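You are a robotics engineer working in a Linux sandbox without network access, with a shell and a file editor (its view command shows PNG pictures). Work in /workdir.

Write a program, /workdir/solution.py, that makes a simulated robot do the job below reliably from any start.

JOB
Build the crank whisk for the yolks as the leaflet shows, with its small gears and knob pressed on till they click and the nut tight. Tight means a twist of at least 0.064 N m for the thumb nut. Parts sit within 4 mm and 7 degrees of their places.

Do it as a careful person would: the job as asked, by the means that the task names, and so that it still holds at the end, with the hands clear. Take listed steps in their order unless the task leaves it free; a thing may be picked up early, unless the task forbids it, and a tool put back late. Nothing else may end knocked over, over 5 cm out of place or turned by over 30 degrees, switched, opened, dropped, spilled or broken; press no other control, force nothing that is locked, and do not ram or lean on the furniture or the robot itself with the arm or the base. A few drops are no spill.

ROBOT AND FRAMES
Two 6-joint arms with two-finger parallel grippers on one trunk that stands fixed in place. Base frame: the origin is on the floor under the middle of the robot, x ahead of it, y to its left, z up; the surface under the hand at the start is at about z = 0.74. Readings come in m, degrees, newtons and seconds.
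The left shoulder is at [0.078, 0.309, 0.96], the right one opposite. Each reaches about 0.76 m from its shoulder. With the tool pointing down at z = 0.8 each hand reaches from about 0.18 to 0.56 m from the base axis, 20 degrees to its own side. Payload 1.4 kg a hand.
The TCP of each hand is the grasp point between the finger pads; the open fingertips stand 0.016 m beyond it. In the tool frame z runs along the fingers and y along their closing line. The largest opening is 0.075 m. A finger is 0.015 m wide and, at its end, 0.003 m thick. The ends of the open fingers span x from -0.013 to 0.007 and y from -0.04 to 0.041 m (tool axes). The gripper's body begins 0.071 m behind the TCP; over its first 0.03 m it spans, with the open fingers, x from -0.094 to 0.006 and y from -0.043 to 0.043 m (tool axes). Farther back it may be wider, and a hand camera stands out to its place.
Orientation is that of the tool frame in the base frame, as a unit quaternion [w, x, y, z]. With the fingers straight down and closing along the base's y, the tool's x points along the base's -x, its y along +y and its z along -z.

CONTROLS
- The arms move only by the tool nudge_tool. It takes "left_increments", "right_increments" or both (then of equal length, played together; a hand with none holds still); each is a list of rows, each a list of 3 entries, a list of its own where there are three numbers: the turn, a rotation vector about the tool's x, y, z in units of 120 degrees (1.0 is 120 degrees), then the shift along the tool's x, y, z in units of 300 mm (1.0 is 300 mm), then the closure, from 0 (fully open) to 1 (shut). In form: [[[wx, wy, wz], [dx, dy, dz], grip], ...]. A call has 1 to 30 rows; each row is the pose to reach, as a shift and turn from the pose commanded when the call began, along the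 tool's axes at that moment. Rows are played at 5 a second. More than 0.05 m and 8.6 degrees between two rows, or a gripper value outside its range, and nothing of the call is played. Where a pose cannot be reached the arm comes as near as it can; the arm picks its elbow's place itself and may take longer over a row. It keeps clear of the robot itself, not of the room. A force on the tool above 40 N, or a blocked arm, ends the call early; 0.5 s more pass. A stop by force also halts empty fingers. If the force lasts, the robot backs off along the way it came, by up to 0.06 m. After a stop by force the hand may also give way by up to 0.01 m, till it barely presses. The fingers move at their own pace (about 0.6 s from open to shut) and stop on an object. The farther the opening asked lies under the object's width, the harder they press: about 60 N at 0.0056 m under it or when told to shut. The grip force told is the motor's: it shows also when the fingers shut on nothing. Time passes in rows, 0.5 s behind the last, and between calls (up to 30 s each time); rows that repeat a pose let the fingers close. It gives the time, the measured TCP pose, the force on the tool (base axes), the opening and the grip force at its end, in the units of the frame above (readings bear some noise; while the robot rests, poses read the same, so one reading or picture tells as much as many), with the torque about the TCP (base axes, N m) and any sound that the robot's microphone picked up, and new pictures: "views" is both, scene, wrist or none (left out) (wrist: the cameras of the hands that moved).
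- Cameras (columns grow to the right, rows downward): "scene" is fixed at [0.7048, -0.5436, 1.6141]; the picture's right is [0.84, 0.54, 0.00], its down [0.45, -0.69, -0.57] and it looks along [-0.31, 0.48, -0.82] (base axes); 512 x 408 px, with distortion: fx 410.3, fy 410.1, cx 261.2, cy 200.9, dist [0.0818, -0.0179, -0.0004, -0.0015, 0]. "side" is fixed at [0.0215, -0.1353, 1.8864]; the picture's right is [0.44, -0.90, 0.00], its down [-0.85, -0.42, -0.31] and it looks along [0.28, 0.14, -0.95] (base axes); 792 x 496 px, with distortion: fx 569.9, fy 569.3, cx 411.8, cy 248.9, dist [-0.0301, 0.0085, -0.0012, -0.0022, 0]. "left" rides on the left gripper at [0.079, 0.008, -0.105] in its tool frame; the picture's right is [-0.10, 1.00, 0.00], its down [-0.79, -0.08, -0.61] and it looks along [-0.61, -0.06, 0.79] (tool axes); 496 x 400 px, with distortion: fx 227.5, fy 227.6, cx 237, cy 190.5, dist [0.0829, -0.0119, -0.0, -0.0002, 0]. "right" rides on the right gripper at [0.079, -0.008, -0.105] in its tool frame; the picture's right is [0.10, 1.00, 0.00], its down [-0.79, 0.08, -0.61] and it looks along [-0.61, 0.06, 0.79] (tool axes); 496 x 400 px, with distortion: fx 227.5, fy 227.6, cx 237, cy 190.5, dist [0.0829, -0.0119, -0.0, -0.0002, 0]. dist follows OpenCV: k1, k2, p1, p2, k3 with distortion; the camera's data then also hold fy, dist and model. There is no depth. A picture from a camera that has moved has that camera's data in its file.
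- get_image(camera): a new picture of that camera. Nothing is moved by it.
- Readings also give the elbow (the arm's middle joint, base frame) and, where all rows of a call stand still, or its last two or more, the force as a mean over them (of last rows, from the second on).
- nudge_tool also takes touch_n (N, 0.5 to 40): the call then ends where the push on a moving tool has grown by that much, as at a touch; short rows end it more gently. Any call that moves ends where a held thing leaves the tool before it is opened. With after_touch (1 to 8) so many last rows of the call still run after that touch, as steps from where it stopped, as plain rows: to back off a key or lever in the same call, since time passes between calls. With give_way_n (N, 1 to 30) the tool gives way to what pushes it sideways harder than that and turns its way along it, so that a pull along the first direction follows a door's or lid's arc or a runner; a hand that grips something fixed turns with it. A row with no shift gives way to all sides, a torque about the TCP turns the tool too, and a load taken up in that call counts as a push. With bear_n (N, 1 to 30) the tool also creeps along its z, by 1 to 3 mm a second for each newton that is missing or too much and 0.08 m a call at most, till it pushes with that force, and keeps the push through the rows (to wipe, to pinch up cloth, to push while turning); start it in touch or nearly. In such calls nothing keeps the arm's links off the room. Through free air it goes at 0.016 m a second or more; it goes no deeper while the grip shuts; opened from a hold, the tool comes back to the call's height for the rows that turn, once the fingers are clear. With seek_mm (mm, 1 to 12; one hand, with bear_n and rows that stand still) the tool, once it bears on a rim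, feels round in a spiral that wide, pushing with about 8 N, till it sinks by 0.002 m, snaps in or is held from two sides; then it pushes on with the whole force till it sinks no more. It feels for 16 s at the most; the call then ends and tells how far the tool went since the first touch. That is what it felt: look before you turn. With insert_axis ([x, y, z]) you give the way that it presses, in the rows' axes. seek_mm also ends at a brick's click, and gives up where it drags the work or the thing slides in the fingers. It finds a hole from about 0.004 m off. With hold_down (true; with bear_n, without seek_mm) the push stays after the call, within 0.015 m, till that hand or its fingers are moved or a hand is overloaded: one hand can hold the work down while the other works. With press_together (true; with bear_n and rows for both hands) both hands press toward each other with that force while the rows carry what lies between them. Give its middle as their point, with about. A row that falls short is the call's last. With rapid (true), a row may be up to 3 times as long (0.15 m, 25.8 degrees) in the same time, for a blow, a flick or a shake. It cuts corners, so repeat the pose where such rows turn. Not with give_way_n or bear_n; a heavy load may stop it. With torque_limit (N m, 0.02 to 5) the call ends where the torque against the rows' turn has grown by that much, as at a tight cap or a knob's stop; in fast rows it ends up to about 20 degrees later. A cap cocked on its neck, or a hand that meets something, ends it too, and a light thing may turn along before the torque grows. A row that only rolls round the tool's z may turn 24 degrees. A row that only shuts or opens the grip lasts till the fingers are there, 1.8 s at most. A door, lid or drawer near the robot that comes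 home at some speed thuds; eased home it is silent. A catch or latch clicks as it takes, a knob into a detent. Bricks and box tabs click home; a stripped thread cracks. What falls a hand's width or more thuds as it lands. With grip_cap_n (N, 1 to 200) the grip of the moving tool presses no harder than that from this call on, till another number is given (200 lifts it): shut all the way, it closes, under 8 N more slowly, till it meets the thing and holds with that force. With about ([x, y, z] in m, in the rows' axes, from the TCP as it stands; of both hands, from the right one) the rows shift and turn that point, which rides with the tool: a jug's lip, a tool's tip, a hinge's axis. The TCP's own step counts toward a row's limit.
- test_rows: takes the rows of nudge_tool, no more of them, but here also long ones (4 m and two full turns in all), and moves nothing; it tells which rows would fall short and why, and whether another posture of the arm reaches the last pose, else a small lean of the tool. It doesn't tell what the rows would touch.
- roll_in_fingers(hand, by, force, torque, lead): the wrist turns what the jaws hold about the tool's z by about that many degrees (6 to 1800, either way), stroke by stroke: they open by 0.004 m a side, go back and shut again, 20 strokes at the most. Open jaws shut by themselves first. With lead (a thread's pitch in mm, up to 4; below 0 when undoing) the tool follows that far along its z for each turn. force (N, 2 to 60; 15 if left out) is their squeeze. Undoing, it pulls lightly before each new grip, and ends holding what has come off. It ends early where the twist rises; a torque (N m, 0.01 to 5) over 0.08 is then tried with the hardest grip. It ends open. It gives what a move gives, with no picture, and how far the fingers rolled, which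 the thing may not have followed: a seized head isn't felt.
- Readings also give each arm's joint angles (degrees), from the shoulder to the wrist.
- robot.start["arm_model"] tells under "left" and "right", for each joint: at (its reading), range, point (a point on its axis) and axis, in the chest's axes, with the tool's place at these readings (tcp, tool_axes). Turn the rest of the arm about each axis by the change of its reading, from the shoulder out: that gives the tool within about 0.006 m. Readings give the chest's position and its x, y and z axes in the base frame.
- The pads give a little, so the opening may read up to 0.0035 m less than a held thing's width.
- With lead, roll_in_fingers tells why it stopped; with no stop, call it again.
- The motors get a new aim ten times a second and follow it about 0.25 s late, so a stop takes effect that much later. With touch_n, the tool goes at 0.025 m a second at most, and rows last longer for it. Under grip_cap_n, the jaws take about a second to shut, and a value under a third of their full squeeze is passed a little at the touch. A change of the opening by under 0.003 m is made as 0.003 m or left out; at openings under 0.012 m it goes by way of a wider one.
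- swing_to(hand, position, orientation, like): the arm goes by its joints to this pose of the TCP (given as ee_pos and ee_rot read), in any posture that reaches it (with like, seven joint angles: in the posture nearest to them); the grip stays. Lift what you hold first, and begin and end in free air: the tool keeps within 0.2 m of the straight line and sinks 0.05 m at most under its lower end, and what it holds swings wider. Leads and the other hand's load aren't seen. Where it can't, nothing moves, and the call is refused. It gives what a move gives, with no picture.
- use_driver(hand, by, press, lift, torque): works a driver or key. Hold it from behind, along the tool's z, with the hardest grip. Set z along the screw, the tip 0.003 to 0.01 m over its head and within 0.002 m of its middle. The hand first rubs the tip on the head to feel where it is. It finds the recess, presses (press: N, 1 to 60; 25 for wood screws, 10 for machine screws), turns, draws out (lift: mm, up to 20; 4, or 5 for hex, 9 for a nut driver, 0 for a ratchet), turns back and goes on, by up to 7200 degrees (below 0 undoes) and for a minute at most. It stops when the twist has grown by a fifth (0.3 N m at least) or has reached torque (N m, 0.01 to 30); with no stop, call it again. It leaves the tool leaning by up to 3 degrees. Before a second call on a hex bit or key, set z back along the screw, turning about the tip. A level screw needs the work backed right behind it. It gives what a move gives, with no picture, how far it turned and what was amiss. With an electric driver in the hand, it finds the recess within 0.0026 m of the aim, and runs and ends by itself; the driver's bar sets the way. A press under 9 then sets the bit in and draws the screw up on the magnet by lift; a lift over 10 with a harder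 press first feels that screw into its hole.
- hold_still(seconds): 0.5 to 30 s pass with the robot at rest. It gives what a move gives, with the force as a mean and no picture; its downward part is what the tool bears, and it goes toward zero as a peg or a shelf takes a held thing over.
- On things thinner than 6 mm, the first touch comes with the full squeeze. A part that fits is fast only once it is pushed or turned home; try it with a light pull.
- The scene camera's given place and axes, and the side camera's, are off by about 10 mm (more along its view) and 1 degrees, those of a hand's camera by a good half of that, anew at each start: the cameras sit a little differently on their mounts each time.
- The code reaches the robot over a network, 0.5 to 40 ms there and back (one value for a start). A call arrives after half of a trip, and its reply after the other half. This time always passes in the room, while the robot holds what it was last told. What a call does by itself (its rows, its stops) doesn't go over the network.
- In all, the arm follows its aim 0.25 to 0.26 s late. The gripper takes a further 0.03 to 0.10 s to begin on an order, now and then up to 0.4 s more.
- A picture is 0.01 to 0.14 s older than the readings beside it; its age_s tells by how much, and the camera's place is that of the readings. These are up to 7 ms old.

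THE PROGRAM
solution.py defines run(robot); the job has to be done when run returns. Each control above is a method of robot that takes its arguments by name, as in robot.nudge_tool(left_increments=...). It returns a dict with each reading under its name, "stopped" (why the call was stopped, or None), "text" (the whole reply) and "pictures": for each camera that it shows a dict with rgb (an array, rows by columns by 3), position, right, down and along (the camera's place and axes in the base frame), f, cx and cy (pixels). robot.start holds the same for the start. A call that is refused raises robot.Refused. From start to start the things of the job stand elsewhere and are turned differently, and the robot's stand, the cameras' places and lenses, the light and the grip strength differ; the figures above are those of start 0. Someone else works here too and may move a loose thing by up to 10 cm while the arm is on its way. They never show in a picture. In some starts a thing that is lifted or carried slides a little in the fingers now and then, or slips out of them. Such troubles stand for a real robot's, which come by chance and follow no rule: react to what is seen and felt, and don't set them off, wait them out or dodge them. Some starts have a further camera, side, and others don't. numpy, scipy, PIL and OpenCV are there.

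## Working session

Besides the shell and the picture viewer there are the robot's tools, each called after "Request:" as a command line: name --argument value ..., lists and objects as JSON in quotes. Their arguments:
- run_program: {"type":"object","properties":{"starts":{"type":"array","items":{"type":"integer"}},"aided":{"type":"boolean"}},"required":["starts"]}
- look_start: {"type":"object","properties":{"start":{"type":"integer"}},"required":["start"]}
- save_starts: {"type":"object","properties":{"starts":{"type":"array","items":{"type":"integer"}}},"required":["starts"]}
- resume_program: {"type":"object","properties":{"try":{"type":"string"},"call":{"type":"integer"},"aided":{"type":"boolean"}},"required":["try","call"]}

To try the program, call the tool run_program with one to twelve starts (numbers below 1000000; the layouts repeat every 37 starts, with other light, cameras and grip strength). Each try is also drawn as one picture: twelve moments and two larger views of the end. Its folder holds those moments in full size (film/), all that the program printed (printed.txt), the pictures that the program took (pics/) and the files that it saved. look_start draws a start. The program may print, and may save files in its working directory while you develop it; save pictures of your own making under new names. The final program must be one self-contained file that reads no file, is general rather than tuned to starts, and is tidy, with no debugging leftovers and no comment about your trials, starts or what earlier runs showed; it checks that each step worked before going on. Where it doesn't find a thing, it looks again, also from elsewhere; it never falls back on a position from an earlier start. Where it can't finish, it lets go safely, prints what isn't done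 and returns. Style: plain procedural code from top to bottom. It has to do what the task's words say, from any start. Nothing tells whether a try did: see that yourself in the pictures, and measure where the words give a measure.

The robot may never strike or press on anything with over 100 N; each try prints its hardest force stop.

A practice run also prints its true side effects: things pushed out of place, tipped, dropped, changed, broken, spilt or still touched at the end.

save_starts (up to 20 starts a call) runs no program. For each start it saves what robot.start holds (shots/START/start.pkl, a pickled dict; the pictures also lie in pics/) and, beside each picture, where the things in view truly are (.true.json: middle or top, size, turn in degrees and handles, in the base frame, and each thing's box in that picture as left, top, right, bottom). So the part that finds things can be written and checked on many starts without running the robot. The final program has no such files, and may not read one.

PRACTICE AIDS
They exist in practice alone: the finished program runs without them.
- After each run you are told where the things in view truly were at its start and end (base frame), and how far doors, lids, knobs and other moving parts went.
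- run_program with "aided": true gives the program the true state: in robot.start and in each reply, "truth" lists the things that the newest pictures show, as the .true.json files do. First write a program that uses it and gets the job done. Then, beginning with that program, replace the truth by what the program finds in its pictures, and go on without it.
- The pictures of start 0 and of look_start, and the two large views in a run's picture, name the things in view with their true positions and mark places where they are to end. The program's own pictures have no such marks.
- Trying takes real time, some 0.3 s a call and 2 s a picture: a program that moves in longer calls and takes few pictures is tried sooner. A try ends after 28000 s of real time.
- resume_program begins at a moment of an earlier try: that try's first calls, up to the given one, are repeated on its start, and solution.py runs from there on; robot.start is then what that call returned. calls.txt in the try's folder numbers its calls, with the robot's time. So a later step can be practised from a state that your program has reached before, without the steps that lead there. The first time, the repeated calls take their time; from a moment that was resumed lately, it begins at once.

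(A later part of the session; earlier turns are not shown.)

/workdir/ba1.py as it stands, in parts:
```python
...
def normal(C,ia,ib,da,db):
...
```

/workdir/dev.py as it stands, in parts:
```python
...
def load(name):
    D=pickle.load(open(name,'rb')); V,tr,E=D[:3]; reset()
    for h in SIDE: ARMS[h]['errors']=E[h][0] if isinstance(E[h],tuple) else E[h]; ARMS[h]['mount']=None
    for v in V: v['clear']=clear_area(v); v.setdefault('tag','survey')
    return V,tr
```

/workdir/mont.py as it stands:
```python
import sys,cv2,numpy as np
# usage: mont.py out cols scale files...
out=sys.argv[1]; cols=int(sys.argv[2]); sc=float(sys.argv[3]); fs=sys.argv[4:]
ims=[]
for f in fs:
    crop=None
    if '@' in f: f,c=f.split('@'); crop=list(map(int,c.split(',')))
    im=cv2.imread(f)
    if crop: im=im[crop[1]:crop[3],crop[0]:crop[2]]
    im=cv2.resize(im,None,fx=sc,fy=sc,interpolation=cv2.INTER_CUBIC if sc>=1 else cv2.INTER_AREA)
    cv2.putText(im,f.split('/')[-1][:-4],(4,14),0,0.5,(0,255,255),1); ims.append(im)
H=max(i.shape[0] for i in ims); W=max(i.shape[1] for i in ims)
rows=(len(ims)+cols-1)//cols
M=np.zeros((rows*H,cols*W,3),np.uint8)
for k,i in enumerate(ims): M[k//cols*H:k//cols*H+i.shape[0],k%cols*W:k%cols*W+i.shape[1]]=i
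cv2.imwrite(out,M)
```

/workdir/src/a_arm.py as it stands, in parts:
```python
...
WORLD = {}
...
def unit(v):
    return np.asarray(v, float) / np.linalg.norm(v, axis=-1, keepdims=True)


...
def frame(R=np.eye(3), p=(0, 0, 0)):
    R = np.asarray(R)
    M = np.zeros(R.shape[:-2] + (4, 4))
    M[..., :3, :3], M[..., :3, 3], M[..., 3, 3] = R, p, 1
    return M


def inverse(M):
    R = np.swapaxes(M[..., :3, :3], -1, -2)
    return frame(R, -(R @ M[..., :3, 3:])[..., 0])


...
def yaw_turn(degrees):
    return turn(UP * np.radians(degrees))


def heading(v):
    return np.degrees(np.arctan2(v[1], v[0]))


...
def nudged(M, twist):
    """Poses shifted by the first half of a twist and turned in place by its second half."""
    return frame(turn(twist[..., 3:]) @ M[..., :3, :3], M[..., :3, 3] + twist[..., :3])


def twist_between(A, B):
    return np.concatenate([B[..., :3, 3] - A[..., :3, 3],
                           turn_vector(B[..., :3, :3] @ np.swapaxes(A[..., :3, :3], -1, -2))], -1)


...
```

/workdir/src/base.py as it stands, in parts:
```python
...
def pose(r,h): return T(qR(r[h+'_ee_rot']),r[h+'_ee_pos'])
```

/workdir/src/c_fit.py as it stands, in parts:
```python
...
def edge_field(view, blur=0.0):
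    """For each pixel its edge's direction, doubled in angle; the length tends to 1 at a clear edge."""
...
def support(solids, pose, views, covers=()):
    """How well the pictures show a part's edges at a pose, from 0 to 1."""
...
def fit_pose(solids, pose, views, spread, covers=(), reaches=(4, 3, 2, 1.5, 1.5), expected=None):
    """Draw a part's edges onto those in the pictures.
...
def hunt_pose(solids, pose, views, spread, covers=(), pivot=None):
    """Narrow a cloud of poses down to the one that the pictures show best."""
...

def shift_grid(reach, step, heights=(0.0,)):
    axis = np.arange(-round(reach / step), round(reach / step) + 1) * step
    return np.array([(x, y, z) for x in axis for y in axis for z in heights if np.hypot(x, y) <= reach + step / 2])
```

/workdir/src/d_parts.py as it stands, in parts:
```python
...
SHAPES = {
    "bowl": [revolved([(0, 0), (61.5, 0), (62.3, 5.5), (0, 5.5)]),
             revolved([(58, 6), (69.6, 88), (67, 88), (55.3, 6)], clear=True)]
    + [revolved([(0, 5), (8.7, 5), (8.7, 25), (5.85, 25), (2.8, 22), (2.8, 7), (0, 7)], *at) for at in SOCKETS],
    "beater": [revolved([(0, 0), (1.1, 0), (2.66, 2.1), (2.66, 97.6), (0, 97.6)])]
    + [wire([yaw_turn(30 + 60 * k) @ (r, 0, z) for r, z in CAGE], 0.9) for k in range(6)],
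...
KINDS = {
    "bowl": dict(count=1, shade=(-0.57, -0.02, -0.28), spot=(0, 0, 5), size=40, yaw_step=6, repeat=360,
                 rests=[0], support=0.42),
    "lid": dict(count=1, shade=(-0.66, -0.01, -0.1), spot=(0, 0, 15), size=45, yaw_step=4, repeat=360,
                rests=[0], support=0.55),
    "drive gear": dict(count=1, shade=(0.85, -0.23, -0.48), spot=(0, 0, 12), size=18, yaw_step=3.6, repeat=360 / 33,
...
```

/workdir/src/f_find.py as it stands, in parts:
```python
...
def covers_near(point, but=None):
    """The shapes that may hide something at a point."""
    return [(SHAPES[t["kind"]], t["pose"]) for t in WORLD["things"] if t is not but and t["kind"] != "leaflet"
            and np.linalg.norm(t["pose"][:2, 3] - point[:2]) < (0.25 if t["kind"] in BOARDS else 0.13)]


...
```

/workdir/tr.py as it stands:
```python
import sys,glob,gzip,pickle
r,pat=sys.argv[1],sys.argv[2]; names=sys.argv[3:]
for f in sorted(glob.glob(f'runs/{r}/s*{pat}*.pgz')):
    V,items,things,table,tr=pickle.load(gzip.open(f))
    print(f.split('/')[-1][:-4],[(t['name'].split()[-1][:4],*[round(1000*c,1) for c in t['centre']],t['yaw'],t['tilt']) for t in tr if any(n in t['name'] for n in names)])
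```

```bash
cd /workdir && W=150 ./L 025_start3 1618 | head -12;  W=150 ./L 025_start6 176 | head -14; sed -n '1655,1658p' runs/025_start3/calls.txt | cut -c1-200; python3 mont.py tmp/a.png 2 0.8 runs/025_start3/s1643*.jpg runs/025_start3/s1646*.jpg; W=170 ./L 025_start5 200 | grep -v 'CHECK\|change\|  hold' | head -32
```

```text
== 025_start3
[1618 216s] base lid 0.015 [0.4 -0.52 -0.01 0. 0. -0.3 ] [[0.2, -0.1, -0.1], [0.0, 0.1, -0.3]]
[1618 216s] check nut 1.107 [8.89 2.15 1.47 0. ]
[1618 217s] CHECKPOINT before knob
[1624 217s] inspect knob [0.66, 0.66] trust 1.473 moved [-0.92 0.05 0.23] tilt 80.515
[1624 220s] plan knob right direct 10.179 cost 8.074 lean 66 take 6.002 own 3.757 stage
[1626 220s] TROUBLE the right hand finds no way ['attempt', 'fit_part', 'fetch', 'pick', 'go_to']
[1632 221s] inspect knob [0.45, 0.54] trust 1.206 moved [2.51 -1.54 0.33] tilt 79.612
[1632 223s] plan knob right direct 9.645 cost 7.641 lean 48 take 4.938 own 3.683 stage
[1634 223s] TROUBLE the right hand finds no way ['attempt', 'fit_part', 'fetch', 'pick', 'go_to']
[1643 224s] inspect knob [0.46, 0.65] trust 1.439 moved [-1.99 2.29 0.1 ] tilt 79.425
[1643 226s] plan knob right direct 9.212 cost 7.746 lean 54 take 4.876 own 3.697 stage
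== 025_start6
[178 121s] inspect beater [0.17, 0.4] trust 1.005 moved [-5.74 1.53 -3.13] tilt 105.264
[178 122s] plan beater left direct 6.628 cost 6.628 lean 78 take 2.414 own 3.561 
[181 122s] hover beater 0.998 [0.34 -0.1 -0.33]
[189 122s] gripped beater gap 4.2 59.1 off [-0.14 -0.4 0.21]
[192 122s] > nudge heard: thud | stopped in row 10 (left hand): the held thing left the tool; the commanded pose is now the measured one
[192 122s] TROUBLE the left arm was stopped on its way: stopped in row 10 (left hand): the held thing left the tool; the commanded pose is now the mea
[206 134s] seek 0.17 []
[210 135s] inspect beater [0.4, 0.45] trust 1.128 moved [-0.82 0.07 -1.06] tilt 105.845
[210 137s] plan beater left direct inf cost 12.123 lean 108 take 1.824 own 5.253 stage
[213 137s] hover beater 0.835 [0.18 -0.5 -0.31]
[221 137s] gripped beater gap 4.4 59.2 off [0.82 -0.48 -0.24]
[226 137s] put beater [1.31 0.66 0.96] gap 4.4
[232 139s] inspect beater [0.41, 0.51] trust 1.262 moved [2.09 -0.17 -2.28] tilt 106.599
1655 2754.0 s nudge_tool
1656 2757.9 s nudge_tool
1657 2761.5 s nudge_tool
1658 2762.2 s nudge_tool
== 025_start5
[200 128s] base bowl 0.69 [-0.34 0.45 0.05 0.06 0.03 -0.76] [[-0.2, 0.1, 0.4], [-0.3, 0.2, -0.3]]
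[200 128s] check beater 1.194 [4.06 -0.84 1.83 0. ]
[204 129s] base bowl 0.59 [-0.17 -0.59 -0. -0.01 -0.04 0.14] [[-0.2, 0.2, 0.3], [0.4, -0.3, -0.1]]
[204 129s] check beater 1.156 [3.49 -1.2 0.96 0. ]
[208 130s] inspect beater [0.32, 0.37] trust 0.919 moved [-0.72 -2.41 0.5 ] tilt 106.268
[208 132s] plan beater left direct inf cost 7.736 lean -78 take 0.449 own 2.937 stage
[213 132s] hover beater 1.669 [0.6 -0.08 -0.17]
[221 132s] gripped beater gap 4.6 58.0 off [-0.6 0.24 -1.3 ]
[227 133s] put beater [-0.99 -0.1 -0.64] gap 4.6
[234 134s] inspect beater [0.35, 0.47] trust 1.172 moved [5.7 4.93 -0.65] tilt 106.735
[234 136s] plan beater left direct 7.52 cost 7.52 lean 78 take 2.92 own 3.584 
[237 136s] hover beater 1.253 [0.2 0.18 -0.16]
[242 136s] gripped beater gap 4.6 57.5 off [-1.1 -0.39 0.15]
[248 137s] base bowl 0.688 [-1.42 -1.76 -0.02 -0.05 0.03 1.22] [[-0.0, -0.1, -0.0], [-0.0, -0.1, 0.0]]
[248 137s] hold beater 1.412 [-0.77 -0.15 4.98 5.57 -2.72 1.2 ]
[256 137s] base bowl 0.593 [0.28 0.02 0. -0.02 -0.02 -0.04] [[0.2, 0.1, -0.1], [-0.2, -0.1, 0.1]]
[256 137s] hold beater 0.861 [-0.26 0.16 0.37 -0.23 -0.6 0.34]
[270 138s] base bowl 0.465 [0.08 -0.47 0.01 -0.01 -0.01 -0.84] [[0.1, -0.1, -0.0], [-0.0, 0.2, -0.1]]
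[270 138s] hold beater 0.826 [-0.18 0.25 0.7 -0.05 -0.38 0.16]
[270 138s] insert (19, 17.8) (15, 15.7) (11, 13.0) (7, 7.4) (3, 3.9) (-1, -0.2) error [4.94 -0.57 0.94 0. ]
[278 139s] base bowl 0.374 [0.11 -0.17 -0.02 0.04 0.04 -1.56] [[0.4, -0.0, -0.5], [0.0, -0.0, 0.5]]
[278 139s] check beater 1.085 [4.7 -1.22 0.53 0. ]
[282 139s] base bowl 0.272 [-0.13 0.8 0.04 -0. 0.04 -0.72] [[0.2, -0.1, 0.4], [-0.1, 0.4, 0.2]]
[282 139s] check beater 1.037 [4.27 -0.76 0.45 0. ]
[287 140s] base bowl 0.469 [-0.12 -0.51 -0.02 0.01 -0.04 -1.71] [[-0.1, 0.1, 0.1], [0.0, -0.1, 0.1]]
[287 140s] check beater 0.972 [5.91 0.02 0.55 0. ]
[291 143s] inspect lid [0.69, 0.7] trust 1.265 moved [-0.07 -0.23 -1.09] tilt 0.597
[291 151s] plan lid left direct 1.976 cost 1.976 lean 18 take 0.443 own 1.054 
[294 151s] hover lid 1.353 [-0.24 0.04 0.06]
[301 151s] gripped lid gap 8.8 57.7 off [-0.07 0.19 0.09]
[308 152s] base bowl 0.381 [0.01 -0.13 -0.02 0. 0. 2.19] [[-0.0, -0.1, -0.5], [0.3, 0.3, -0.4]]
```

View /workdir/tmp/a.png

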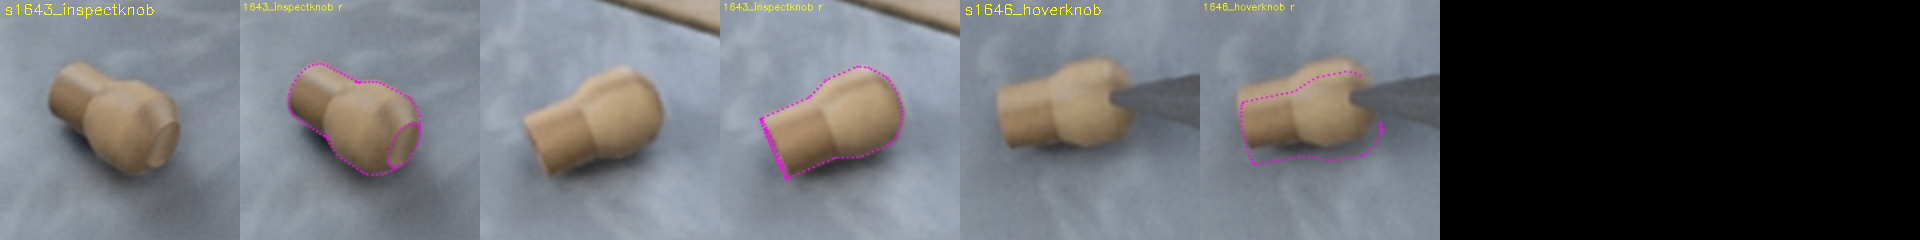

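```bash
cd /workdir && python3 - <<'E'
import gzip,pickle,glob
from dev import *
for f in sorted(glob.glob('runs/025_start5/s0[0-3]*.pgz'))[:26]:
    V,items,things,table,tr=pickle.load(gzip.open(f))
    b=[t for t in things if t['kind']=='bowl'][0]['pose']; T=[t for t in tr if t['name']=='beating bowl']
    print(f[-22:-4], (1000*b[:3,3]).round(1), round(heading(b[:2,0]),1), [(t['centre'],t['yaw']) for t in T])
E
ls runs/025_start5/s01[2-9]*.jpg | head -3; python3 mont.py tmp/a.png 1 1.0 runs/025_start5/s01[23]*inspectbowl.jpg runs/025_start5/s0278*.jpg
```

```text
/s0107_inspectbowl [481.7  38.5 740. ] -101.2 [([0.481, 0.041, 0.784], -101.0)]
t5/s0111_hoverbowl [481.7  38.5 740. ] -101.2 [([0.481, 0.041, 0.784], -101.0)]
/s0128_inspectbowl [417.8  49.1 739.9] 98.4 [([0.416, 0.05, 0.784], 98.0)]
0132_inspectbeater [417.8  49.1 739.9] 98.4 [([0.416, 0.05, 0.784], 98.0)]
/s0135_hoverbeater [417.8  49.1 739.9] 98.4 [([0.416, 0.05, 0.784], 98.0)]
0152_inspectbeater [417.8  49.1 739.9] 98.4 [([0.416, 0.05, 0.784], 98.0)]
/s0156_hoverbeater [417.8  49.1 739.9] 98.4 [([0.416, 0.05, 0.784], 98.0)]
5/s0168_seatbeater [416.6  48.8 740.1] 98.3 [([0.416, 0.05, 0.784], 98.0)]
5/s0176_seatbeater [416.9  48.8 740. ] 98.1 [([0.416, 0.05, 0.784], 98.0)]
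5/s0188_seatbeater [416.4  48.9 740. ] 98.6 [([0.413, 0.052, 0.784], 101.0)]
/s0195_checkbeater [415.5  48.9 740. ] 99.2 [([0.413, 0.052, 0.784], 101.0)]
/s0200_checkbeater [415.2  49.4 740. ] 98.4 [([0.413, 0.052, 0.784], 101.0)]
/s0204_checkbeater [415.   48.8 740. ] 98.6 [([0.413, 0.052, 0.784], 101.0)]
0208_inspectbeater [415.   48.8 740. ] 98.6 [([0.413, 0.052, 0.784], 101.0)]
/s0213_hoverbeater [415.   48.8 740. ] 98.6 [([0.413, 0.052, 0.784], 101.0)]
0234_inspectbeater [415.   48.8 740. ] 98.6 [([0.413, 0.052, 0.784], 101.0)]
/s0237_hoverbeater [415.   48.8 740. ] 98.6 [([0.413, 0.052, 0.784], 101.0)]
5/s0248_seatbeater [413.6  47.  740. ] 99.8 [([0.413, 0.052, 0.784], 101.0)]
5/s0256_seatbeater [413.9  47.  740. ] 99.7 [([0.413, 0.052, 0.784], 101.0)]
5/s0270_seatbeater [413.9  46.6 740. ] 98.9 [([0.413, 0.052, 0.784], 101.0)]
/s0278_checkbeater [414.   46.4 740. ] 97.3 [([0.413, 0.052, 0.784], 101.0)]
/s0282_checkbeater [413.9  47.2 740. ] 96.6 [([0.413, 0.052, 0.784], 101.0)]
/s0287_checkbeater [413.8  46.7 740. ] 94.9 [([0.413, 0.052, 0.784], 101.0)]
5/s0291_inspectlid [413.8  46.7 740. ] 94.9 [([0.413, 0.052, 0.784], 101.0)]
rt5/s0294_hoverlid [413.8  46.7 740. ] 94.9 [([0.413, 0.052, 0.784], 101.0)]
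art5/s0308_seatlid [413.8  46.6 740. ] 97.1 [([0.413, 0.052, 0.784], 101.0)]
runs/025_start5/s0128_inspectbowl.jpg
runs/025_start5/s0132_inspectbeater.jpg
runs/025_start5/s0135_hoverbeater.jpg
```

View /workdir/tmp/a.png

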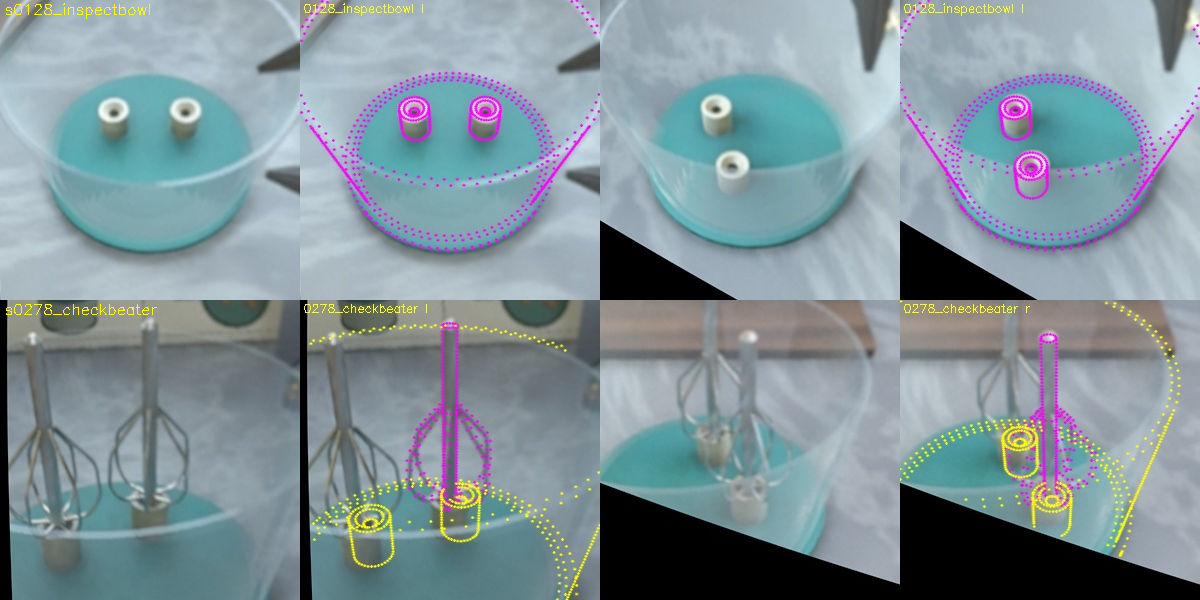

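```bash
cd /workdir && cat dev.py | head -60; sed -n 1,60p src/b_calib.py
```

```text
import glob,pickle,time,sys,os
for _f in sorted(glob.glob('/workdir/src/[a-y]_*.py')): exec(compile(open(_f).read(),_f,'exec'))
np.set_printoptions(precision=2,suppress=True,linewidth=170)
WORLD.update(floor=TABLE,random=np.random.default_rng(0),things=[])
def note(*a): pass
def snap(*a,**k): pass
def reset():
    for h in SIDE: ARMS[h]=dict(errors=ERROR_MEAN.copy(),held=None)
def bgr(im): return cv2.cvtColor(im,cv2.COLOR_RGB2BGR)
def tile(ims,cols,path='/workdir/tmp/a.png'):
    H=max(i.shape[0] for i in ims); W=max(i.shape[1] for i in ims); rows=(len(ims)+cols-1)//cols
    M=np.zeros((rows*H,cols*W,3),np.uint8)
    for k,i in enumerate(ims): M[k//cols*H:k//cols*H+i.shape[0],k%cols*W:k%cols*W+i.shape[1]]=i if i.ndim==3 else i[...,None]
    cv2.imwrite(path,bgr(M))
def show_err(h):
    e=ARMS[h]['errors']; sc=np.r_[[1000]*3,[57.3]*9,[1000]*3,[57.3]*7,1]; at=0 if h=='left' else 23
    print(h,e*sc); print('  +-',np.sqrt(np.diag(WORLD['doubt']))[at:at+23]*sc)
def virt(v,P,size,px=300,gamma=.75):
    """upright virtual pinhole view centred on P"""
    eye=v['camera'][:3,3]; d=unit(P-eye); r=unit(np.cross(d,UP)); dn=np.cross(d,r); a=(np.arange(px)-px/2+.5)*size/px
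    uv=project(v,P+a[None,:,None]*r+a[:,None,None]*dn).astype(np.float32)
    im=cv2.remap(v['rgb'],uv,None,cv2.INTER_CUBIC); im=(255*(im/255)**gamma).astype(np.uint8)
    def to(Q):
        X=np.asarray(Q)-eye; X=X/(X@d)[...,None]*np.linalg.norm(P-eye); return np.stack([X@r,X@dn],-1)*px/size+px/2-.5
    return im,to
def overlay(v,solids,pose,size,px=300,covers=(),centre=None,label=''):
    P,_=part_edges(solids,pose,v,covers); c=(P.min(0)+P.max(0))/2 if centre is None else centre
    im,to=virt(v,c,size,px)
    for p in to(P): cv2.circle(im,tuple(np.round(p*8).astype(int)),6,(255,0,255),-1,cv2.LINE_AA,3)
    cv2.putText(im,label,(3,12),0,.4,(255,255,0)); return im
def load(name):
    D=pickle.load(open(name,'rb')); V,tr,E=D[:3]; reset()
    for h in SIDE: ARMS[h]['errors']=E[h][0] if isinstance(E[h],tuple) else E[h]; ARMS[h]['mount']=None
    for v in V: v['clear']=clear_area(v); v.setdefault('tag','survey')
    return V,tr


# A finger's outline as its camera sees it (x, outward from the pad, z), and its convex pieces.
FINGER_OUTLINE = np.array([(6.34, 23.68, -52.46), (6.02, 7.42, -13.11), (5.77, 2.7, 14.32), (5.78, 0.14, 14.32),
                           (-4.7, -0.05, 14.35), (-18.17, 0.11, 0.15), (-40.43, 1.5, -25.84)]) / 1000
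FINGER_SECTIONS = np.array([(14.4, -4.8, 2.7), (0, -18.3, 5.2), (-13.1, -29.8, 7.4), (-26, -41, 12.8),
                            (-43, -60, 19.8), (-52.5, -80, 23.7), (-58, -94, 24.5), (-71, -94, 24.5)]) / 1000


def project(view, points):
    """Pixels of points given in the base frame."""
    lens, C = view["lens"], view["camera"]
    X = (points - C[:3, 3]) @ C[:3, :3]
    xy = X[..., :2] / np.maximum(X[..., 2:], 1e-3)
    r = np.minimum((xy * xy).sum(-1, keepdims=True), 3.0)
    k1, k2 = lens["dist"][:2]
    return xy * (1 + k1 * r + k2 * r * r) * (lens["f"], lens["fy"]) + (lens["cx"], lens["cy"])


def rays(view, pixels):
    """Directions in the base frame of the rays through pixels."""
    lens = view["lens"]
    seen = (np.asarray(pixels, float) - (lens["cx"], lens["cy"])) / (lens["f"], lens["fy"])
    xy, (k1, k2) = seen, lens["dist"][:2]
    for _ in range(8):
        r = (xy * xy).sum(-1, keepdims=True)
        xy = seen / (1 + k1 * r + k2 * r * r)
    return unit(np.concatenate([xy, np.ones_like(xy[..., :1])], -1)) @ view["camera"][:3, :3].T


def on_level(view, pixels, z):
    d, eye = rays(view, pixels), view["camera"][:3, 3]
    return eye + d * (z - eye[2]) / np.minimum(d[..., 2:], -1e-3)


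def sample(image, pixels):
    pixels = np.asarray(pixels, np.float32)
    flat = pixels.reshape(-1, 2)
    padded = np.pad(flat, ((0, 1024 - len(flat) % 1024), (0, 0)))
    values = cv2.remap(image, padded.reshape(-1, 1024, 2), None, cv2.INTER_LINEAR)
    return values.reshape((-1,) + image.shape[2:])[:len(flat)].reshape(pixels.shape[:-1] + image.shape[2:])


def finger_piece(k, side, gap, depth=1.0):
    """Corners of the k-th slice of a finger, no farther back than depth."""
    return np.array([(x, side * (gap / 2 + y), z) for z, back, thick in FINGER_SECTIONS[k:k + 2]
                     for x in (0.006, max(back, -depth)) for y in (0, thick)])


def clear_area(view, margin=2, depth=1.0):
    """1 where the picture is not covered by the hand's own gripper."""
    own = dict(lens=view["lens"], camera=inverse(view["tool"]) @ view["camera"])
    pieces = [finger_piece(k, side, view["gap"], depth) for k in range(7) for side in (-1, 1)]
    pieces.append([(x, y, z) for x in (-0.09, 0.008) for y in (-0.052, 0.052) for z in (-0.11, -0.075)])
    reach = max(0.026 + view["gap"] / 2, 0.04)
    pieces.append([(x, y, z) for x in (-0.02, 0.008) for y in (-reach, reach) for z in (-0.08, -0.062)])
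    mask = np.zeros(view["rgb"].shape[:2], np.uint8)
    for corners in map(np.array, pieces):
        pixels = project(own, ((corners[:, None] + corners[None]) / 2).reshape(-1, 3))
        cv2.fillConvexPoly(mask, cv2.convexHull(np.round(pixels).astype(np.int32)), 1)
```

```bash
cd /workdir && cat >> dev.py <<'E'
import gzip
def unsnap(f):
    V,items,things,table,tr=pickle.load(gzip.open(f))
    for v in V: v['rgb']=cv2.imdecode(v['rgb'],1); v['clear']=v['clear'].astype(np.float32)
    WORLD.update(things=things,table=table,doubted=[],failures=0); return V,items,tr
def true_pose(kind,tr):
    name,off={'bowl':('beating bowl',(0,0,.044)),'lid':('gear lid',(-.0267,0,.0393)),'crank':('crank arm',(.025,0,.01))}[kind]
    T=[t for t in tr if t['name']==name]
    if not T: return None
    R=yaw_turn(T[0]['yaw']); return frame(R,np.array(T[0]['centre'])-R@off)
E
cat > t.py <<'E'
from dev import *
rng=np.random.default_rng(1)
def old(base,pose,views,covers):
    S=SHAPES[base['kind']]; up=frame(yaw_turn(heading(pose[:2,0])),np.r_[pose[:2,3],base['level']])
    return fit_pose(S,pose,views,[2,2,.1,.05,.05,2],covers,expected=up)
def new(base,pose,views,covers):
    S=SHAPES[base['kind']]; up=frame(yaw_turn(heading(pose[:2,0])),np.r_[pose[:2,3],base['level']])
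    c=[up,hunt_pose(S,up,views,[3,3,.01,.01,.01,4],covers)]
    c=[fit_pose(S,p,views,[2,2,.1,.05,.05,2],covers,(3,2,1.5,1.5)) for p in c]
    return max(c,key=lambda p:support(S,p,views,covers))
for s in (3,5,6):
  R={}
  for f in sorted(glob.glob(f'runs/025_start{s}/s*_seat*.pgz')+glob.glob(f'runs/025_start{s}/s*_check*.pgz'))[::2]:
    V,items,tr=unsnap(f); kind=items[1][0]; base=[t for t in WORLD['things'] if t['kind']==kind][0]; T=true_pose(kind,tr)
    if T is None: continue
    covers=covers_near(base['pose'][:3,3],base); out=[]
    for fn in (old,new):
        E=[]
        for k in range(3):
            p=nudged(T,np.r_[rng.normal(size=2)*.0025,0,0,0,rng.normal()*.05]); p=fn(base,p,V,covers)
            d=twist_between(T,p); E.append([1000*d[0],1000*d[1],57.3*d[5],support(SHAPES[kind],p,V,covers)/KINDS[kind]['support']])
        R.setdefault((kind,fn.__name__),[]).append(E)
  for k,E in R.items():
    E=np.array(E); print(s,k,len(E),'mean',E.mean((0,1)),'sd',E.std((0,1))[:3],'within',E.std(1).mean(0)[:3],'max',np.abs(E-np.median(E,(0,1))).max((0,1))[:3])
E
time python3 t.py
```

```text
3 ('bowl', 'old') 8 mean [-0.6  -0.25  0.09  0.71] sd [2.11 2.08 1.99] within [1.52 1.16 1.5 ] max [6.36 4.75 4.97]
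3 ('bowl', 'new') 8 mean [ 1.18 -0.12 -0.45  0.97] sd [1.15 0.83 1.91] within [0.3  0.14 0.69] max [3.36 1.59 8.03]
3 ('lid', 'old') 20 mean [ 0.77  0.05 -0.57  0.79] sd [1.99 1.94 2.28] within [1.45 1.48 1.37] max [5.82 5.34 7.86]
3 ('lid', 'new') 20 mean [1.6  0.6  0.32 0.99] sd [1.1  0.94 1.15] within [0.2  0.08 0.34] max [6.88 2.06 7.74]
5 ('bowl', 'old') 9 mean [-0.54 -0.31 -0.19  0.65] sd [1.77 2.19 3.12] within [1.22 1.85 2.46] max [4.04 4.4  6.53]
5 ('bowl', 'new') 9 mean [-0.03 -1.79 -0.73  0.84] sd [0.75 0.97 2.2 ] within [0.05 0.13 0.49] max [1.98 3.05 8.65]
5 ('lid', 'old') 12 mean [-0.36 -0.58 -0.51  0.71] sd [2.77 2.88 2.78] within [1.95 2.19 2.04] max [8.01 5.91 8.25]
5 ('lid', 'new') 12 mean [-0.04 -1.62  0.67  1.  ] sd [0.48 0.4  2.07] within [0.03 0.05 0.59] max [ 1.28  1.06 12.38]
5 ('crank', 'old') 3 mean [-1.    1.66 -0.73  0.48] sd [2.31 2.47 3.03] within [1.83 2.01 1.9 ] max [5.49 5.39 5.74]
5 ('crank', 'new') 3 mean [-0.06 -2.1   2.12  1.15] sd [0.16 0.29 0.88] within [0.   0.   0.02] max [0.26 0.4  1.75]
6 ('bowl', 'old') 6 mean [ 0.21 -0.34  0.75  0.59] sd [3.24 1.93 2.33] within [2.7  1.55 1.92] max [6.5  4.43 6.37]
6 ('bowl', 'new') 6 mean [ 4.08  0.46 -1.47  0.99] sd [0.72 1.28 2.39] within [0.31 0.36 0.9 ] max [ 3.03  5.23 10.12]
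6 ('lid', 'old') 14 mean [-0.27 -0.66  0.57  0.61] sd [2.72 2.34 2.61] within [2.08 1.64 1.8 ] max [5.49 5.92 7.17]
6 ('lid', 'new') 14 mean [ 3.86  1.12 -0.04  1.02] sd [0.35 0.33 0.45] within [0.04 0.06 0.04] max [0.81 0.82 1.08]
6 ('crank', 'old') 3 mean [-0.12  0.59  1.35  0.51] sd [3.54 2.52 3.22] within [2.23 1.75 2.82] max [7.39 4.85 4.45]
6 ('crank', 'new') 3 mean [3.81 0.25 0.4  1.19] sd [0.23 0.74 0.7 ] within [0.12 0.32 0.16] max [0.38 1.37 1.37]
real	2m55.334s
user	2m53.273s
sys	0m3.243s
```

```bash
cd /workdir && python3 - <<'E'
def sub(f,a,b,n=1):
    s=open(f).read(); assert s.count(a)>=1,(f,a); open(f,'w').write(s.replace(a,b,n))
sub('src/c_fit.py','''def shift_grid(''','''def track_pose(solids, pose, views, spread, covers=(), pivot=None):
    """Fit a pose closely; one that lies farther off is taken where the pictures show it clearly better."""
    near, far = (fit_pose(solids, start, views, spread, covers, (3, 2, 1.5, 1.5))
                 for start in (pose, hunt_pose(solids, pose, views, spread, covers, pivot)))
    return far if support(solids, far, views, covers) > 1.06 * support(solids, near, views, covers) else near


def apparent_pose(solids, pose, view, across, along, covers):
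    """Where one picture shows a thing, which may be some mm off across and along the line of sight."""
    sight = unit(pose[:3, 3] - view["camera"][:3, 3])
    side = unit(np.cross(view["camera"][:3, 1], sight))
    axes = frame(np.array([side, np.cross(sight, side), sight]))
    edge_field(view)
    return inverse(axes) @ track_pose(solids, axes @ pose, [dict(view, camera=axes @ view["camera"])],
                                      [across, across, along, 0.1, 0.1, 0.1], [(s, axes @ M) for s, M in covers])


def shift_grid(''')
E
cat > t.py <<'E'
from dev import *
for s in (2,3,4,5,6,7):
  o=[]
  for f in sorted(glob.glob(f'runs/025_start{s}/s*_hover*.pgz')):
    V,items,tr=unsnap(f); kind,pose=items[0]; me=min([t for t in WORLD['things'] if t['kind']==kind],key=lambda t:np.linalg.norm(t['pose'][:3,3]-pose[:3,3]))
    covers=covers_near(pose[:3,3],me); S=SHAPES[kind]
    p=apparent_pose(S,me['pose'],V[0],2.5,.3,covers); d=V[0]['tool'][:3,:3].T@(p-me['pose'])[:3,3]*1000
    o.append('%s%s %.1f (%.1f>%.1f)'%(f[-30:].split('/s')[-1][1:4],kind[:3],np.linalg.norm(d),support(S,pose,V,covers)/KINDS[kind]['support'],support(S,p,V,covers)/KINDS[kind]['support']))
  print(s,' '.join(o))
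E
time python3 t.py
```

```text
2 113bow 1.6 (1.2>1.3) 142bea 1.2 (1.3>1.4) 191bea 2.1 (0.5>1.0) 216bea 3.0 (1.1>1.3) 270lid 0.6 (1.2>1.2) 295lid 0.5 (1.0>1.2) 344sma 1.6 (0.4>1.7)
3 108bow 0.4 (1.2>1.3) 134bea 2.2 (1.3>1.3) 159bea 2.2 (0.7>1.2) 193bea 1.0 (1.4>1.5) 259bea 0.7 (1.1>1.2) 311lid 1.8 (1.0>1.1) 364sma 0.8 (1.5>2.0) 460sma 0.8 (1.8>2.0) 512sma 1.4 (0.7>1.6) 565dri 0.8 (1.5>1.6) 624cov 2.1 (0.7>1.3) 658cov 0.5 (1.3>1.3) 714cra 0.1 (1.5>1.5) 729cra 1.3 (1.3>1.5) 779nut 0.8 (1.1>1.1) 800nut 1.5 (1.0>1.1) 646kno 4.5 (0.5>1.3)
4 151bow 0.6 (1.0>1.1) 175bea 0.8 (1.6>1.6) 198bea 1.1 (1.1>1.3) 254bea 1.5 (1.3>1.3) 310lid 0.4 (1.2>1.2) 369sma 0.3 (1.6>1.7) 414sma 0.8 (1.5>1.7) 460dri 0.5 (1.9>1.7) 532cov 3.0 (0.6>0.7) 574cra 0.6 (1.0>1.1) 617nut 0.3 (1.2>1.1) 804kno 0.8 (1.2>1.3)
5 111bow 1.1 (1.2>1.2) 135bea 2.4 (1.4>1.7) 156bea 3.4 (0.9>1.4) 213bea 1.0 (1.5>1.6) 237bea 0.5 (1.2>1.3) 294lid 0.8 (1.4>1.3) 368sma 1.0 (1.1>1.6) 379sma 0.5 (1.4>1.5) 433sma 0.6 (1.1>1.2) 482dri 0.7 (1.8>1.7) 499dri 0.3 (1.8>1.8) 559cov 0.4 (1.4>1.4) 613cra 0.5 (1.5>1.6) 660nut 0.4 (1.2>1.1) 683nut 0.0 (1.2>1.2) 853kno 0.3 (1.5>1.5)
6 112bow 0.3 (1.2>1.2) 137bea 0.6 (1.4>1.5) 159bea 0.5 (1.1>1.1) 181bea 0.7 (0.9>1.0) 213bea 2.4 (0.8>1.0) 235bea 1.9 (1.2>1.4) 255bea 2.2 (0.9>1.1) 322bea 0.4 (1.4>1.4) 343bea 0.8 (1.0>1.1) 371bea 4.2 (0.9>1.2) 421lid 1.3 (1.0>1.0) 442lid 1.3 (1.1>1.3) 496sma 0.9 (1.3>1.9) 554sma 0.8 (1.1>1.2) 570sma 1.2 (0.7>1.1) 633dri 1.0 (1.2>1.7) 690cov 0.9 (1.3>1.3) 739cra 1.7 (0.8>1.5) 792nut 0.5 (1.2>1.3) 813nut 0.5 (1.1>1.2) 396kno 0.6 (1.2>1.2) 417kno 0.9 (1.2>1.3)
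7 111bow 0.6 (1.0>1.1) 136bea 0.9 (1.5>1.4) 158bea 0.6 (1.4>1.3) 214bea 0.7 (1.2>1.2) 236bea 0.8 (1.2>1.2) 282lid 0.2 (1.3>1.3) 337sma 0.2 (1.6>1.6) 402sma 1.9 (0.4>2.1) 422sma 0.1 (0.5>0.5) 432sma 0.4 (0.4>0.4) 684sma 2.2 (0.1>1.9) 693sma 1.8 (0.2>2.1) 702sma 1.0 (0.8>1.8) 725sma 0.6 (1.6>1.6) 777dri 0.9 (1.8>1.9) 830cov 0.5 (1.4>1.4) 853cov 0.8 (1.3>1.5) 900cra 0.5 (1.2>1.3) 949nut 0.4 (1.2>1.2) 970nut 0.5 (1.2>1.2) 537kno 0.9 (1.5>1.6)
real	0m16.554s
user	0m15.232s
sys	0m0.626s
```

```bash
cd /workdir && W=140 ./L 025_start7 392 | grep -v '  base\|CHECK' | head -42;  python3 tr.py 025_start7 '0[467]??_*small*' small | cut -c1-200| head -12
```

```text
== 025_start7
[395 145s] base lid 1.188 [-0.07 0.05 -0. 0.01 0.06 0.22] [[0.3, 0.0, -0.5], [-0.2, -0.1, 0.1]]
[395 145s] check small gear 1.657 [0.75 -0.3 2.16 0. ]
[399 146s] inspect small gear [0.26, 0.15] trust 1.066 moved [0.43 0.53 -0.12] tilt 117.809
[399 149s] plan small gear right direct inf cost 10.026 lean -72 take 2.509 own 3.758 stage
[402 149s] hover small gear 0.416 [0.05 -0.31 -0.29]
[402 149s] TROUBLE the small gear is no longer where it was ['attempt', 'fit_part', 'fetch', 'pick']
[409 150s] inspect small gear [0.23, 0.26] trust 0.577 moved [2.31 -9.36 0.13] tilt 114.582
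[415 151s] seek 0.17 []
[419 153s] inspect small gear [0.14, 0.25] trust 1.003 moved [3.34 6.61 0.32] tilt 116.039
[419 154s] plan small gear right direct 7.593 cost 7.593 lean 84 take 1.587 own 4.485 
[422 154s] hover small gear 0.46 [0.03 0.01 0.02]
[422 154s] TROUBLE the small gear is no longer where it was ['attempt', 'fit_part', 'fetch', 'pick']
[428 155s] inspect small gear [0.23, 0.23] trust 0.958 moved [0.29 0.27 -0.45] tilt 117.628
[428 156s] plan small gear right direct 8.265 cost 8.265 lean 84 take 2.259 own 4.485 
[432 156s] hover small gear 0.418 [0.06 0.03 -0.09]
[432 156s] TROUBLE the small gear is no longer where it was ['attempt', 'fit_part', 'fetch', 'pick']
[438 157s] inspect small gear [0.02, 0.16] trust 0.437 moved [-1.22 -10.11 0.41] tilt 115.494
[444 158s] seek 0.17 ['small gear']
[485 161s] seek 2 []
[489 162s] inspect small gear [0.24, 0.38] trust 0.591 moved [14.19 10.32 7.21] tilt 118.04
[495 164s] seek 0.17 ['small gear']
[537 166s] seek 2 ['small gear']
[582 169s] seek 2 ['small gear']
[626 172s] seek 2 []
[630 173s] inspect small gear [0.15, 0.18] trust 0.73 moved [-4.58 3.5 -0.07] tilt 116.487
[636 174s] seek 0.17 ['small gear']
[677 177s] seek 2 []
[681 178s] inspect small gear [0.27, 0.18] trust 1.143 moved [-0.77 0.46 0.03] tilt 116.635
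[681 181s] plan small gear right direct inf cost 10.162 lean -72 take 3.802 own 3.758 stage
[684 181s] hover small gear 0.137 [0.08 -0.04 -0.24]
[684 181s] TROUBLE the small gear is no longer where it was ['attempt', 'fit_part', 'fetch', 'pick']
[690 182s] inspect small gear [0.27, 0.23] trust 1.132 moved [-0.96 -0.39 0.08] tilt 116.398
[690 184s] plan small gear right direct inf cost 10.428 lean -72 take 4.292 own 3.758 stage
[693 184s] hover small gear 0.342 [0.06 0.05 -0.09]
[693 184s] TROUBLE the small gear is no longer where it was ['attempt', 'fit_part', 'fetch', 'pick']
[699 185s] inspect small gear [0.19, 0.16] trust 0.812 moved [0.09 -0.95 -0.23] tilt 118.223
[699 187s] plan small gear right direct inf cost 10.44 lean -78 take 4.019 own 3.968 stage
[702 187s] hover small gear 1.834 [0.46 0.08 -0.51]
[707 187s] gripped small gear gap 20.0 51.7 off [-0.4 0.2 -0.68]
[713 187s] put small gear [0.13 0.19 -0.93] gap 20.0
[719 188s] inspect small gear [0.08, 0.48] trust 2.011 moved [-3.31 1.67 -0.03] tilt 0.006
s0402_hoversmallgear [('gear', 393.0, 156.0, 842.0, -179.0, 1), ('gear', 340.0, -371.0, 750.0, -148.0, 117)]
s0409_inspectsmallgear [('gear', 393.0, 156.0, 842.0, -179.0, 1), ('gear', 340.0, -371.0, 750.0, -148.0, 117)]
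s0419_inspectsmallgear [('gear', 393.0, 156.0, 842.0, -179.0, 1), ('gear', 340.0, -371.0, 750.0, -148.0, 117)]
s0422_hoversmallgear [('gear', 393.0, 156.0, 842.0, -179.0, 1), ('gear', 340.0, -371.0, 750.0, -148.0, 117)]
s0428_inspectsmallgear [('gear', 393.0, 156.0, 842.0, -179.0, 1), ('gear', 340.0, -371.0, 750.0, -148.0, 117)]
s0432_hoversmallgear [('gear', 393.0, 156.0, 842.0, -179.0, 1), ('gear', 340.0, -371.0, 750.0, -148.0, 117)]
s0438_inspectsmallgear [('gear', 393.0, 156.0, 842.0, -179.0, 1), ('gear', 340.0, -371.0, 750.0, -148.0, 117)]
s0489_inspectsmallgear [('gear', 393.0, 156.0, 842.0, -179.0, 1), ('gear', 340.0, -371.0, 750.0, -148.0, 117)]
s0630_inspectsmallgear [('gear', 393.0, 156.0, 842.0, -179.0, 1), ('gear', 340.0, -371.0, 750.0, -148.0, 117)]
s0681_inspectsmallgear [('gear', 393.0, 156.0, 842.0, -179.0, 1), ('gear', 340.0, -371.0, 750.0, -148.0, 117)]
s0684_hoversmallgear [('gear', 393.0, 156.0, 842.0, -179.0, 1), ('gear', 340.0, -371.0, 750.0, -148.0, 117)]
s0690_inspectsmallgear [('gear', 393.0, 156.0, 842.0, -179.0, 1), ('gear', 340.0, -371.0, 750.0, -148.0, 117)]
```

```bash
cd /workdir && python3 mont.py tmp/a.png 1 1.0 runs/025_start7/s0399*.jpg runs/025_start7/s0419*.jpg runs/025_start7/s0489*.jpg
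```

```text
(no output)
```

View /workdir/tmp/a.png

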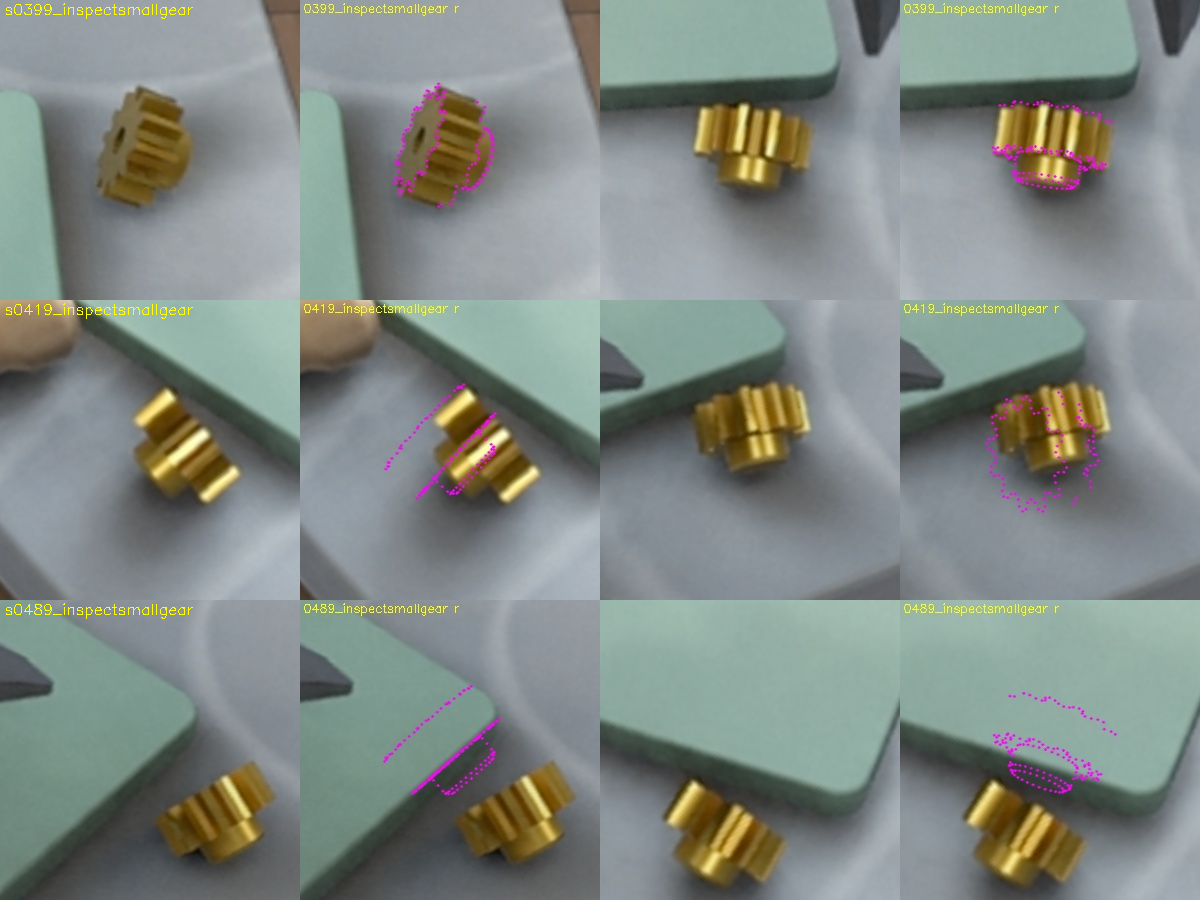

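```bash
cd /workdir && sed -n 1,94p src/c_fit.py; cat ev.py | head -40
```

```text
CELL = 0.0002
MARCH = np.r_[np.arange(0.0008, 0.012, 0.0008), np.arange(0.012, 0.11, 0.002)]


def filled(outline):
    """A polygon drawn into cells, a little smaller than it is, and the corner of these cells."""
    corner = outline.min(0) - 3 * CELL
    cells = np.zeros(np.ceil((outline.max(0) - corner) / CELL + 4).astype(int)[::-1], np.uint8)
    cv2.fillPoly(cells, [np.round((outline - corner) / CELL).astype(np.int32)], 1)
    return cv2.erode(cells, np.ones((3, 3))) > 0, corner


def revolved(profile, x=0.0, y=0.0, clear=False):
    """A turned shape from (radius, height) in mm, listed up the outside and down the inside."""
    profile = np.array(profile, float) / 1000
    return dict(kind="revolved", profile=profile, at=np.array([x, y, 0]) / 1000, clear=clear,
                cells=filled(np.where(profile == 0, (-2 * CELL, 0), profile)))


def prism(outline, low, high):
    outline = np.array(outline, float) / 1000
    return dict(kind="prism", outline=outline, low=low / 1000, high=high / 1000, clear=False, cells=filled(outline))


def wire(path, radius):
    return dict(kind="wire", path=np.array(path, float) / 1000, radius=radius / 1000, clear=True)


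def inside(solids, points):
    """Which points, given in a part's frame, lie in its opaque shapes."""
    found = np.zeros(points.shape[:-1], bool)
    for solid in solids:
        if solid["clear"]:
            continue
        cells, corner = solid["cells"]
        if solid["kind"] == "revolved":
            u, v = np.hypot(points[..., 0] - solid["at"][0], points[..., 1] - solid["at"][1]), points[..., 2]
            level = True
        else:
            u, v = points[..., 0], points[..., 1]
            level = (points[..., 2] > solid["low"] + CELL) & (points[..., 2] < solid["high"] - CELL)
        column = np.clip((u - corner[0]) / CELL + 0.5, 0, cells.shape[1] - 1).astype(int)
        row = np.clip((v - corner[1]) / CELL + 0.5, 0, cells.shape[0] - 1).astype(int)
        found |= cells[row, column] & level
    return found


def along_lines(starts, ends, spacing):
    """Points spread along line pieces, with their directions."""
    lengths = np.linalg.norm(ends - starts, axis=1)
    counts = np.maximum(np.round(lengths / spacing), 1).astype(int)
    piece = np.repeat(np.arange(len(counts)), counts)
    share = (np.arange(len(piece)) - (np.cumsum(counts) - counts)[piece] + 0.5) / counts[piece]
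    return starts[piece] + (ends - starts)[piece] * share[:, None], (ends - starts)[piece] / lengths[piece, None]


def solid_edges(solid, eye, spacing):
    """Creases and contours of a shape as seen from eye: a list of points with their directions."""
    if solid["kind"] == "prism":
        flat = solid["outline"]
        levels = [np.c_[flat, np.full(len(flat), z)] for z in (solid["low"], solid["high"])]
        return [along_lines(level, np.roll(level, -1, 0), 1.5 * spacing) for level in levels]
    if solid["kind"] == "wire":
        points, tangents = along_lines(solid["path"][:-1], solid["path"][1:], 3 * spacing)
        across = unit(np.cross(tangents, points - eye)) * solid["radius"]
        return [(points + across, tangents), (points - across, tangents)]
    profile, eye = solid["profile"], eye - solid["at"]
    steps = np.roll(profile, -1, 0) - profile
    normals = unit(steps[:, ::-1] * (1, -1))
    edges = []
    for k, (r, z) in enumerate(profile):
        if r > 0:
            count = int(np.clip(6.3 * r / spacing, 14, 30 + 900 * r))
            angle = np.arange(count) * 2 * np.pi / count
            out = np.stack([np.cos(angle), np.sin(angle), 0 * angle], 1)
            faces = [n[0] * (out @ eye - r) + n[1] * (eye[2] - z) > 0 for n in (normals[k - 1], normals[k])]
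            crease = normals[k - 1] @ normals[k] < 0.8
            out = out[(faces[0] != faces[1]) | (crease & (faces[0] | solid["clear"]))]
            edges.append((solid["at"] + r * out + z * UP, out[:, [1, 0, 2]] * (-1, 1, 0)))
        n = normals[k]
        if n[0] > 0.2 and r > 0:
            cosine = (n[0] * r + n[1] * (z - eye[2])) / (n[0] * np.hypot(eye[0], eye[1]) + 1e-9)
            if abs(cosine) < 0.97:
                angle = np.arctan2(eye[1], eye[0]) + np.arccos(cosine) * np.array([-1, 1])
                out = np.stack([np.cos(angle), np.sin(angle), 0 * angle], 1)
                starts = solid["at"] + r * out + z * UP
                edges.append(along_lines(starts, starts + steps[k, 0] * out + steps[k, 1] * UP, spacing))
    return edges


def part_edges(solids, pose, view, covers=(), spacing=0.0015):
    """The edge points of a part that nothing of itself or of covers hides, with their directions."""
from dev import *
NAME={'beating bowl':'bowl','wire beater':'beater','gear lid':'lid','gear cover':'cover','crank arm':'crank','thumb nut':'nut','crank knob':'knob','beater board':'wooden board','gear board':'green board','whisk leaflet':'leaflet'}
def centre(t):
    S=SKINS[t['kind']]; return place(t['pose'],(S.min(0)+S.max(0))/2)
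def one(f):
    V,tr=load(f); t0=time.time(); out=[]
    if '-c' in sys.argv: WORLD.update(pickle.load(open(min(glob.glob(f.replace('survey','ck_*')),key=lambda n:int(n.split('_')[-1][:-4])),'rb'))[0])
    else:
        find_room(V); c=table_cells(.03); find_parts(V,c.min(0)[:2]-.03,c.max(0)[:2]+.03)
    F={k:' '.join(v) for k,v in WORLD['fits'].items()}
    T=WORLD['things']; b=[t for t in T if t['kind']=='bowl'][0]; off=centre(b)-[t for t in tr if t['name']=='beating bowl'][0]['centre']; seen=set()
    for t in tr:
        k=NAME.get(t['name'],t['name']); c=[u for u in T if u['kind']==k]
        if not c: out.append(k+' MISSING'); continue
        u=min(c,key=lambda u:np.linalg.norm(centre(u)-t['centre'])); e=(centre(u)-t['centre']-off*(1,1,0))*1000; dt=angle_between(u['pose'][:3,2],UP)-t['tilt']
        dy=wrap(heading(u['pose'][:3,0])-t['yaw']) if k in('bowl','lid','cover','crank','wooden board') else 0
        if k=='leaflet': e=e*(0,1,0)
        if np.abs(e[:2]).max()>9 or abs(e[2])>2.5 or (abs(dt)>5 and k!='leaflet') or abs(dy)>4: out.append(f'{k} e={e.round()} dtilt={dt:.0f}({t["tilt"]}) dyaw={dy:.0f} s={u.get("trust",0):.2f}')
    pickle.dump((T,WORLD['table']),open(f.replace('survey','things'),'wb'))
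    return f"{f[5:-11]} {time.time()-t0:.0f}s {np.round(WORLD['table'],2)} "+'; '.join(out)+('\n    '+' '.join(f'[{v}]' for k,v in F.items()).replace('0.','.').replace(', ',' ') if '-v' in sys.argv else '')
if __name__=='__main__':
    from multiprocessing import Pool
    cv2.setNumThreads(1)
    fs=[f for p in sys.argv[1:] if p[0]!='-' for f in sorted(glob.glob(f'runs/{p}/survey.pkl'))]
    with Pool(2) as P:
        for r in P.imap(one,fs): print(r,flush=True)
```

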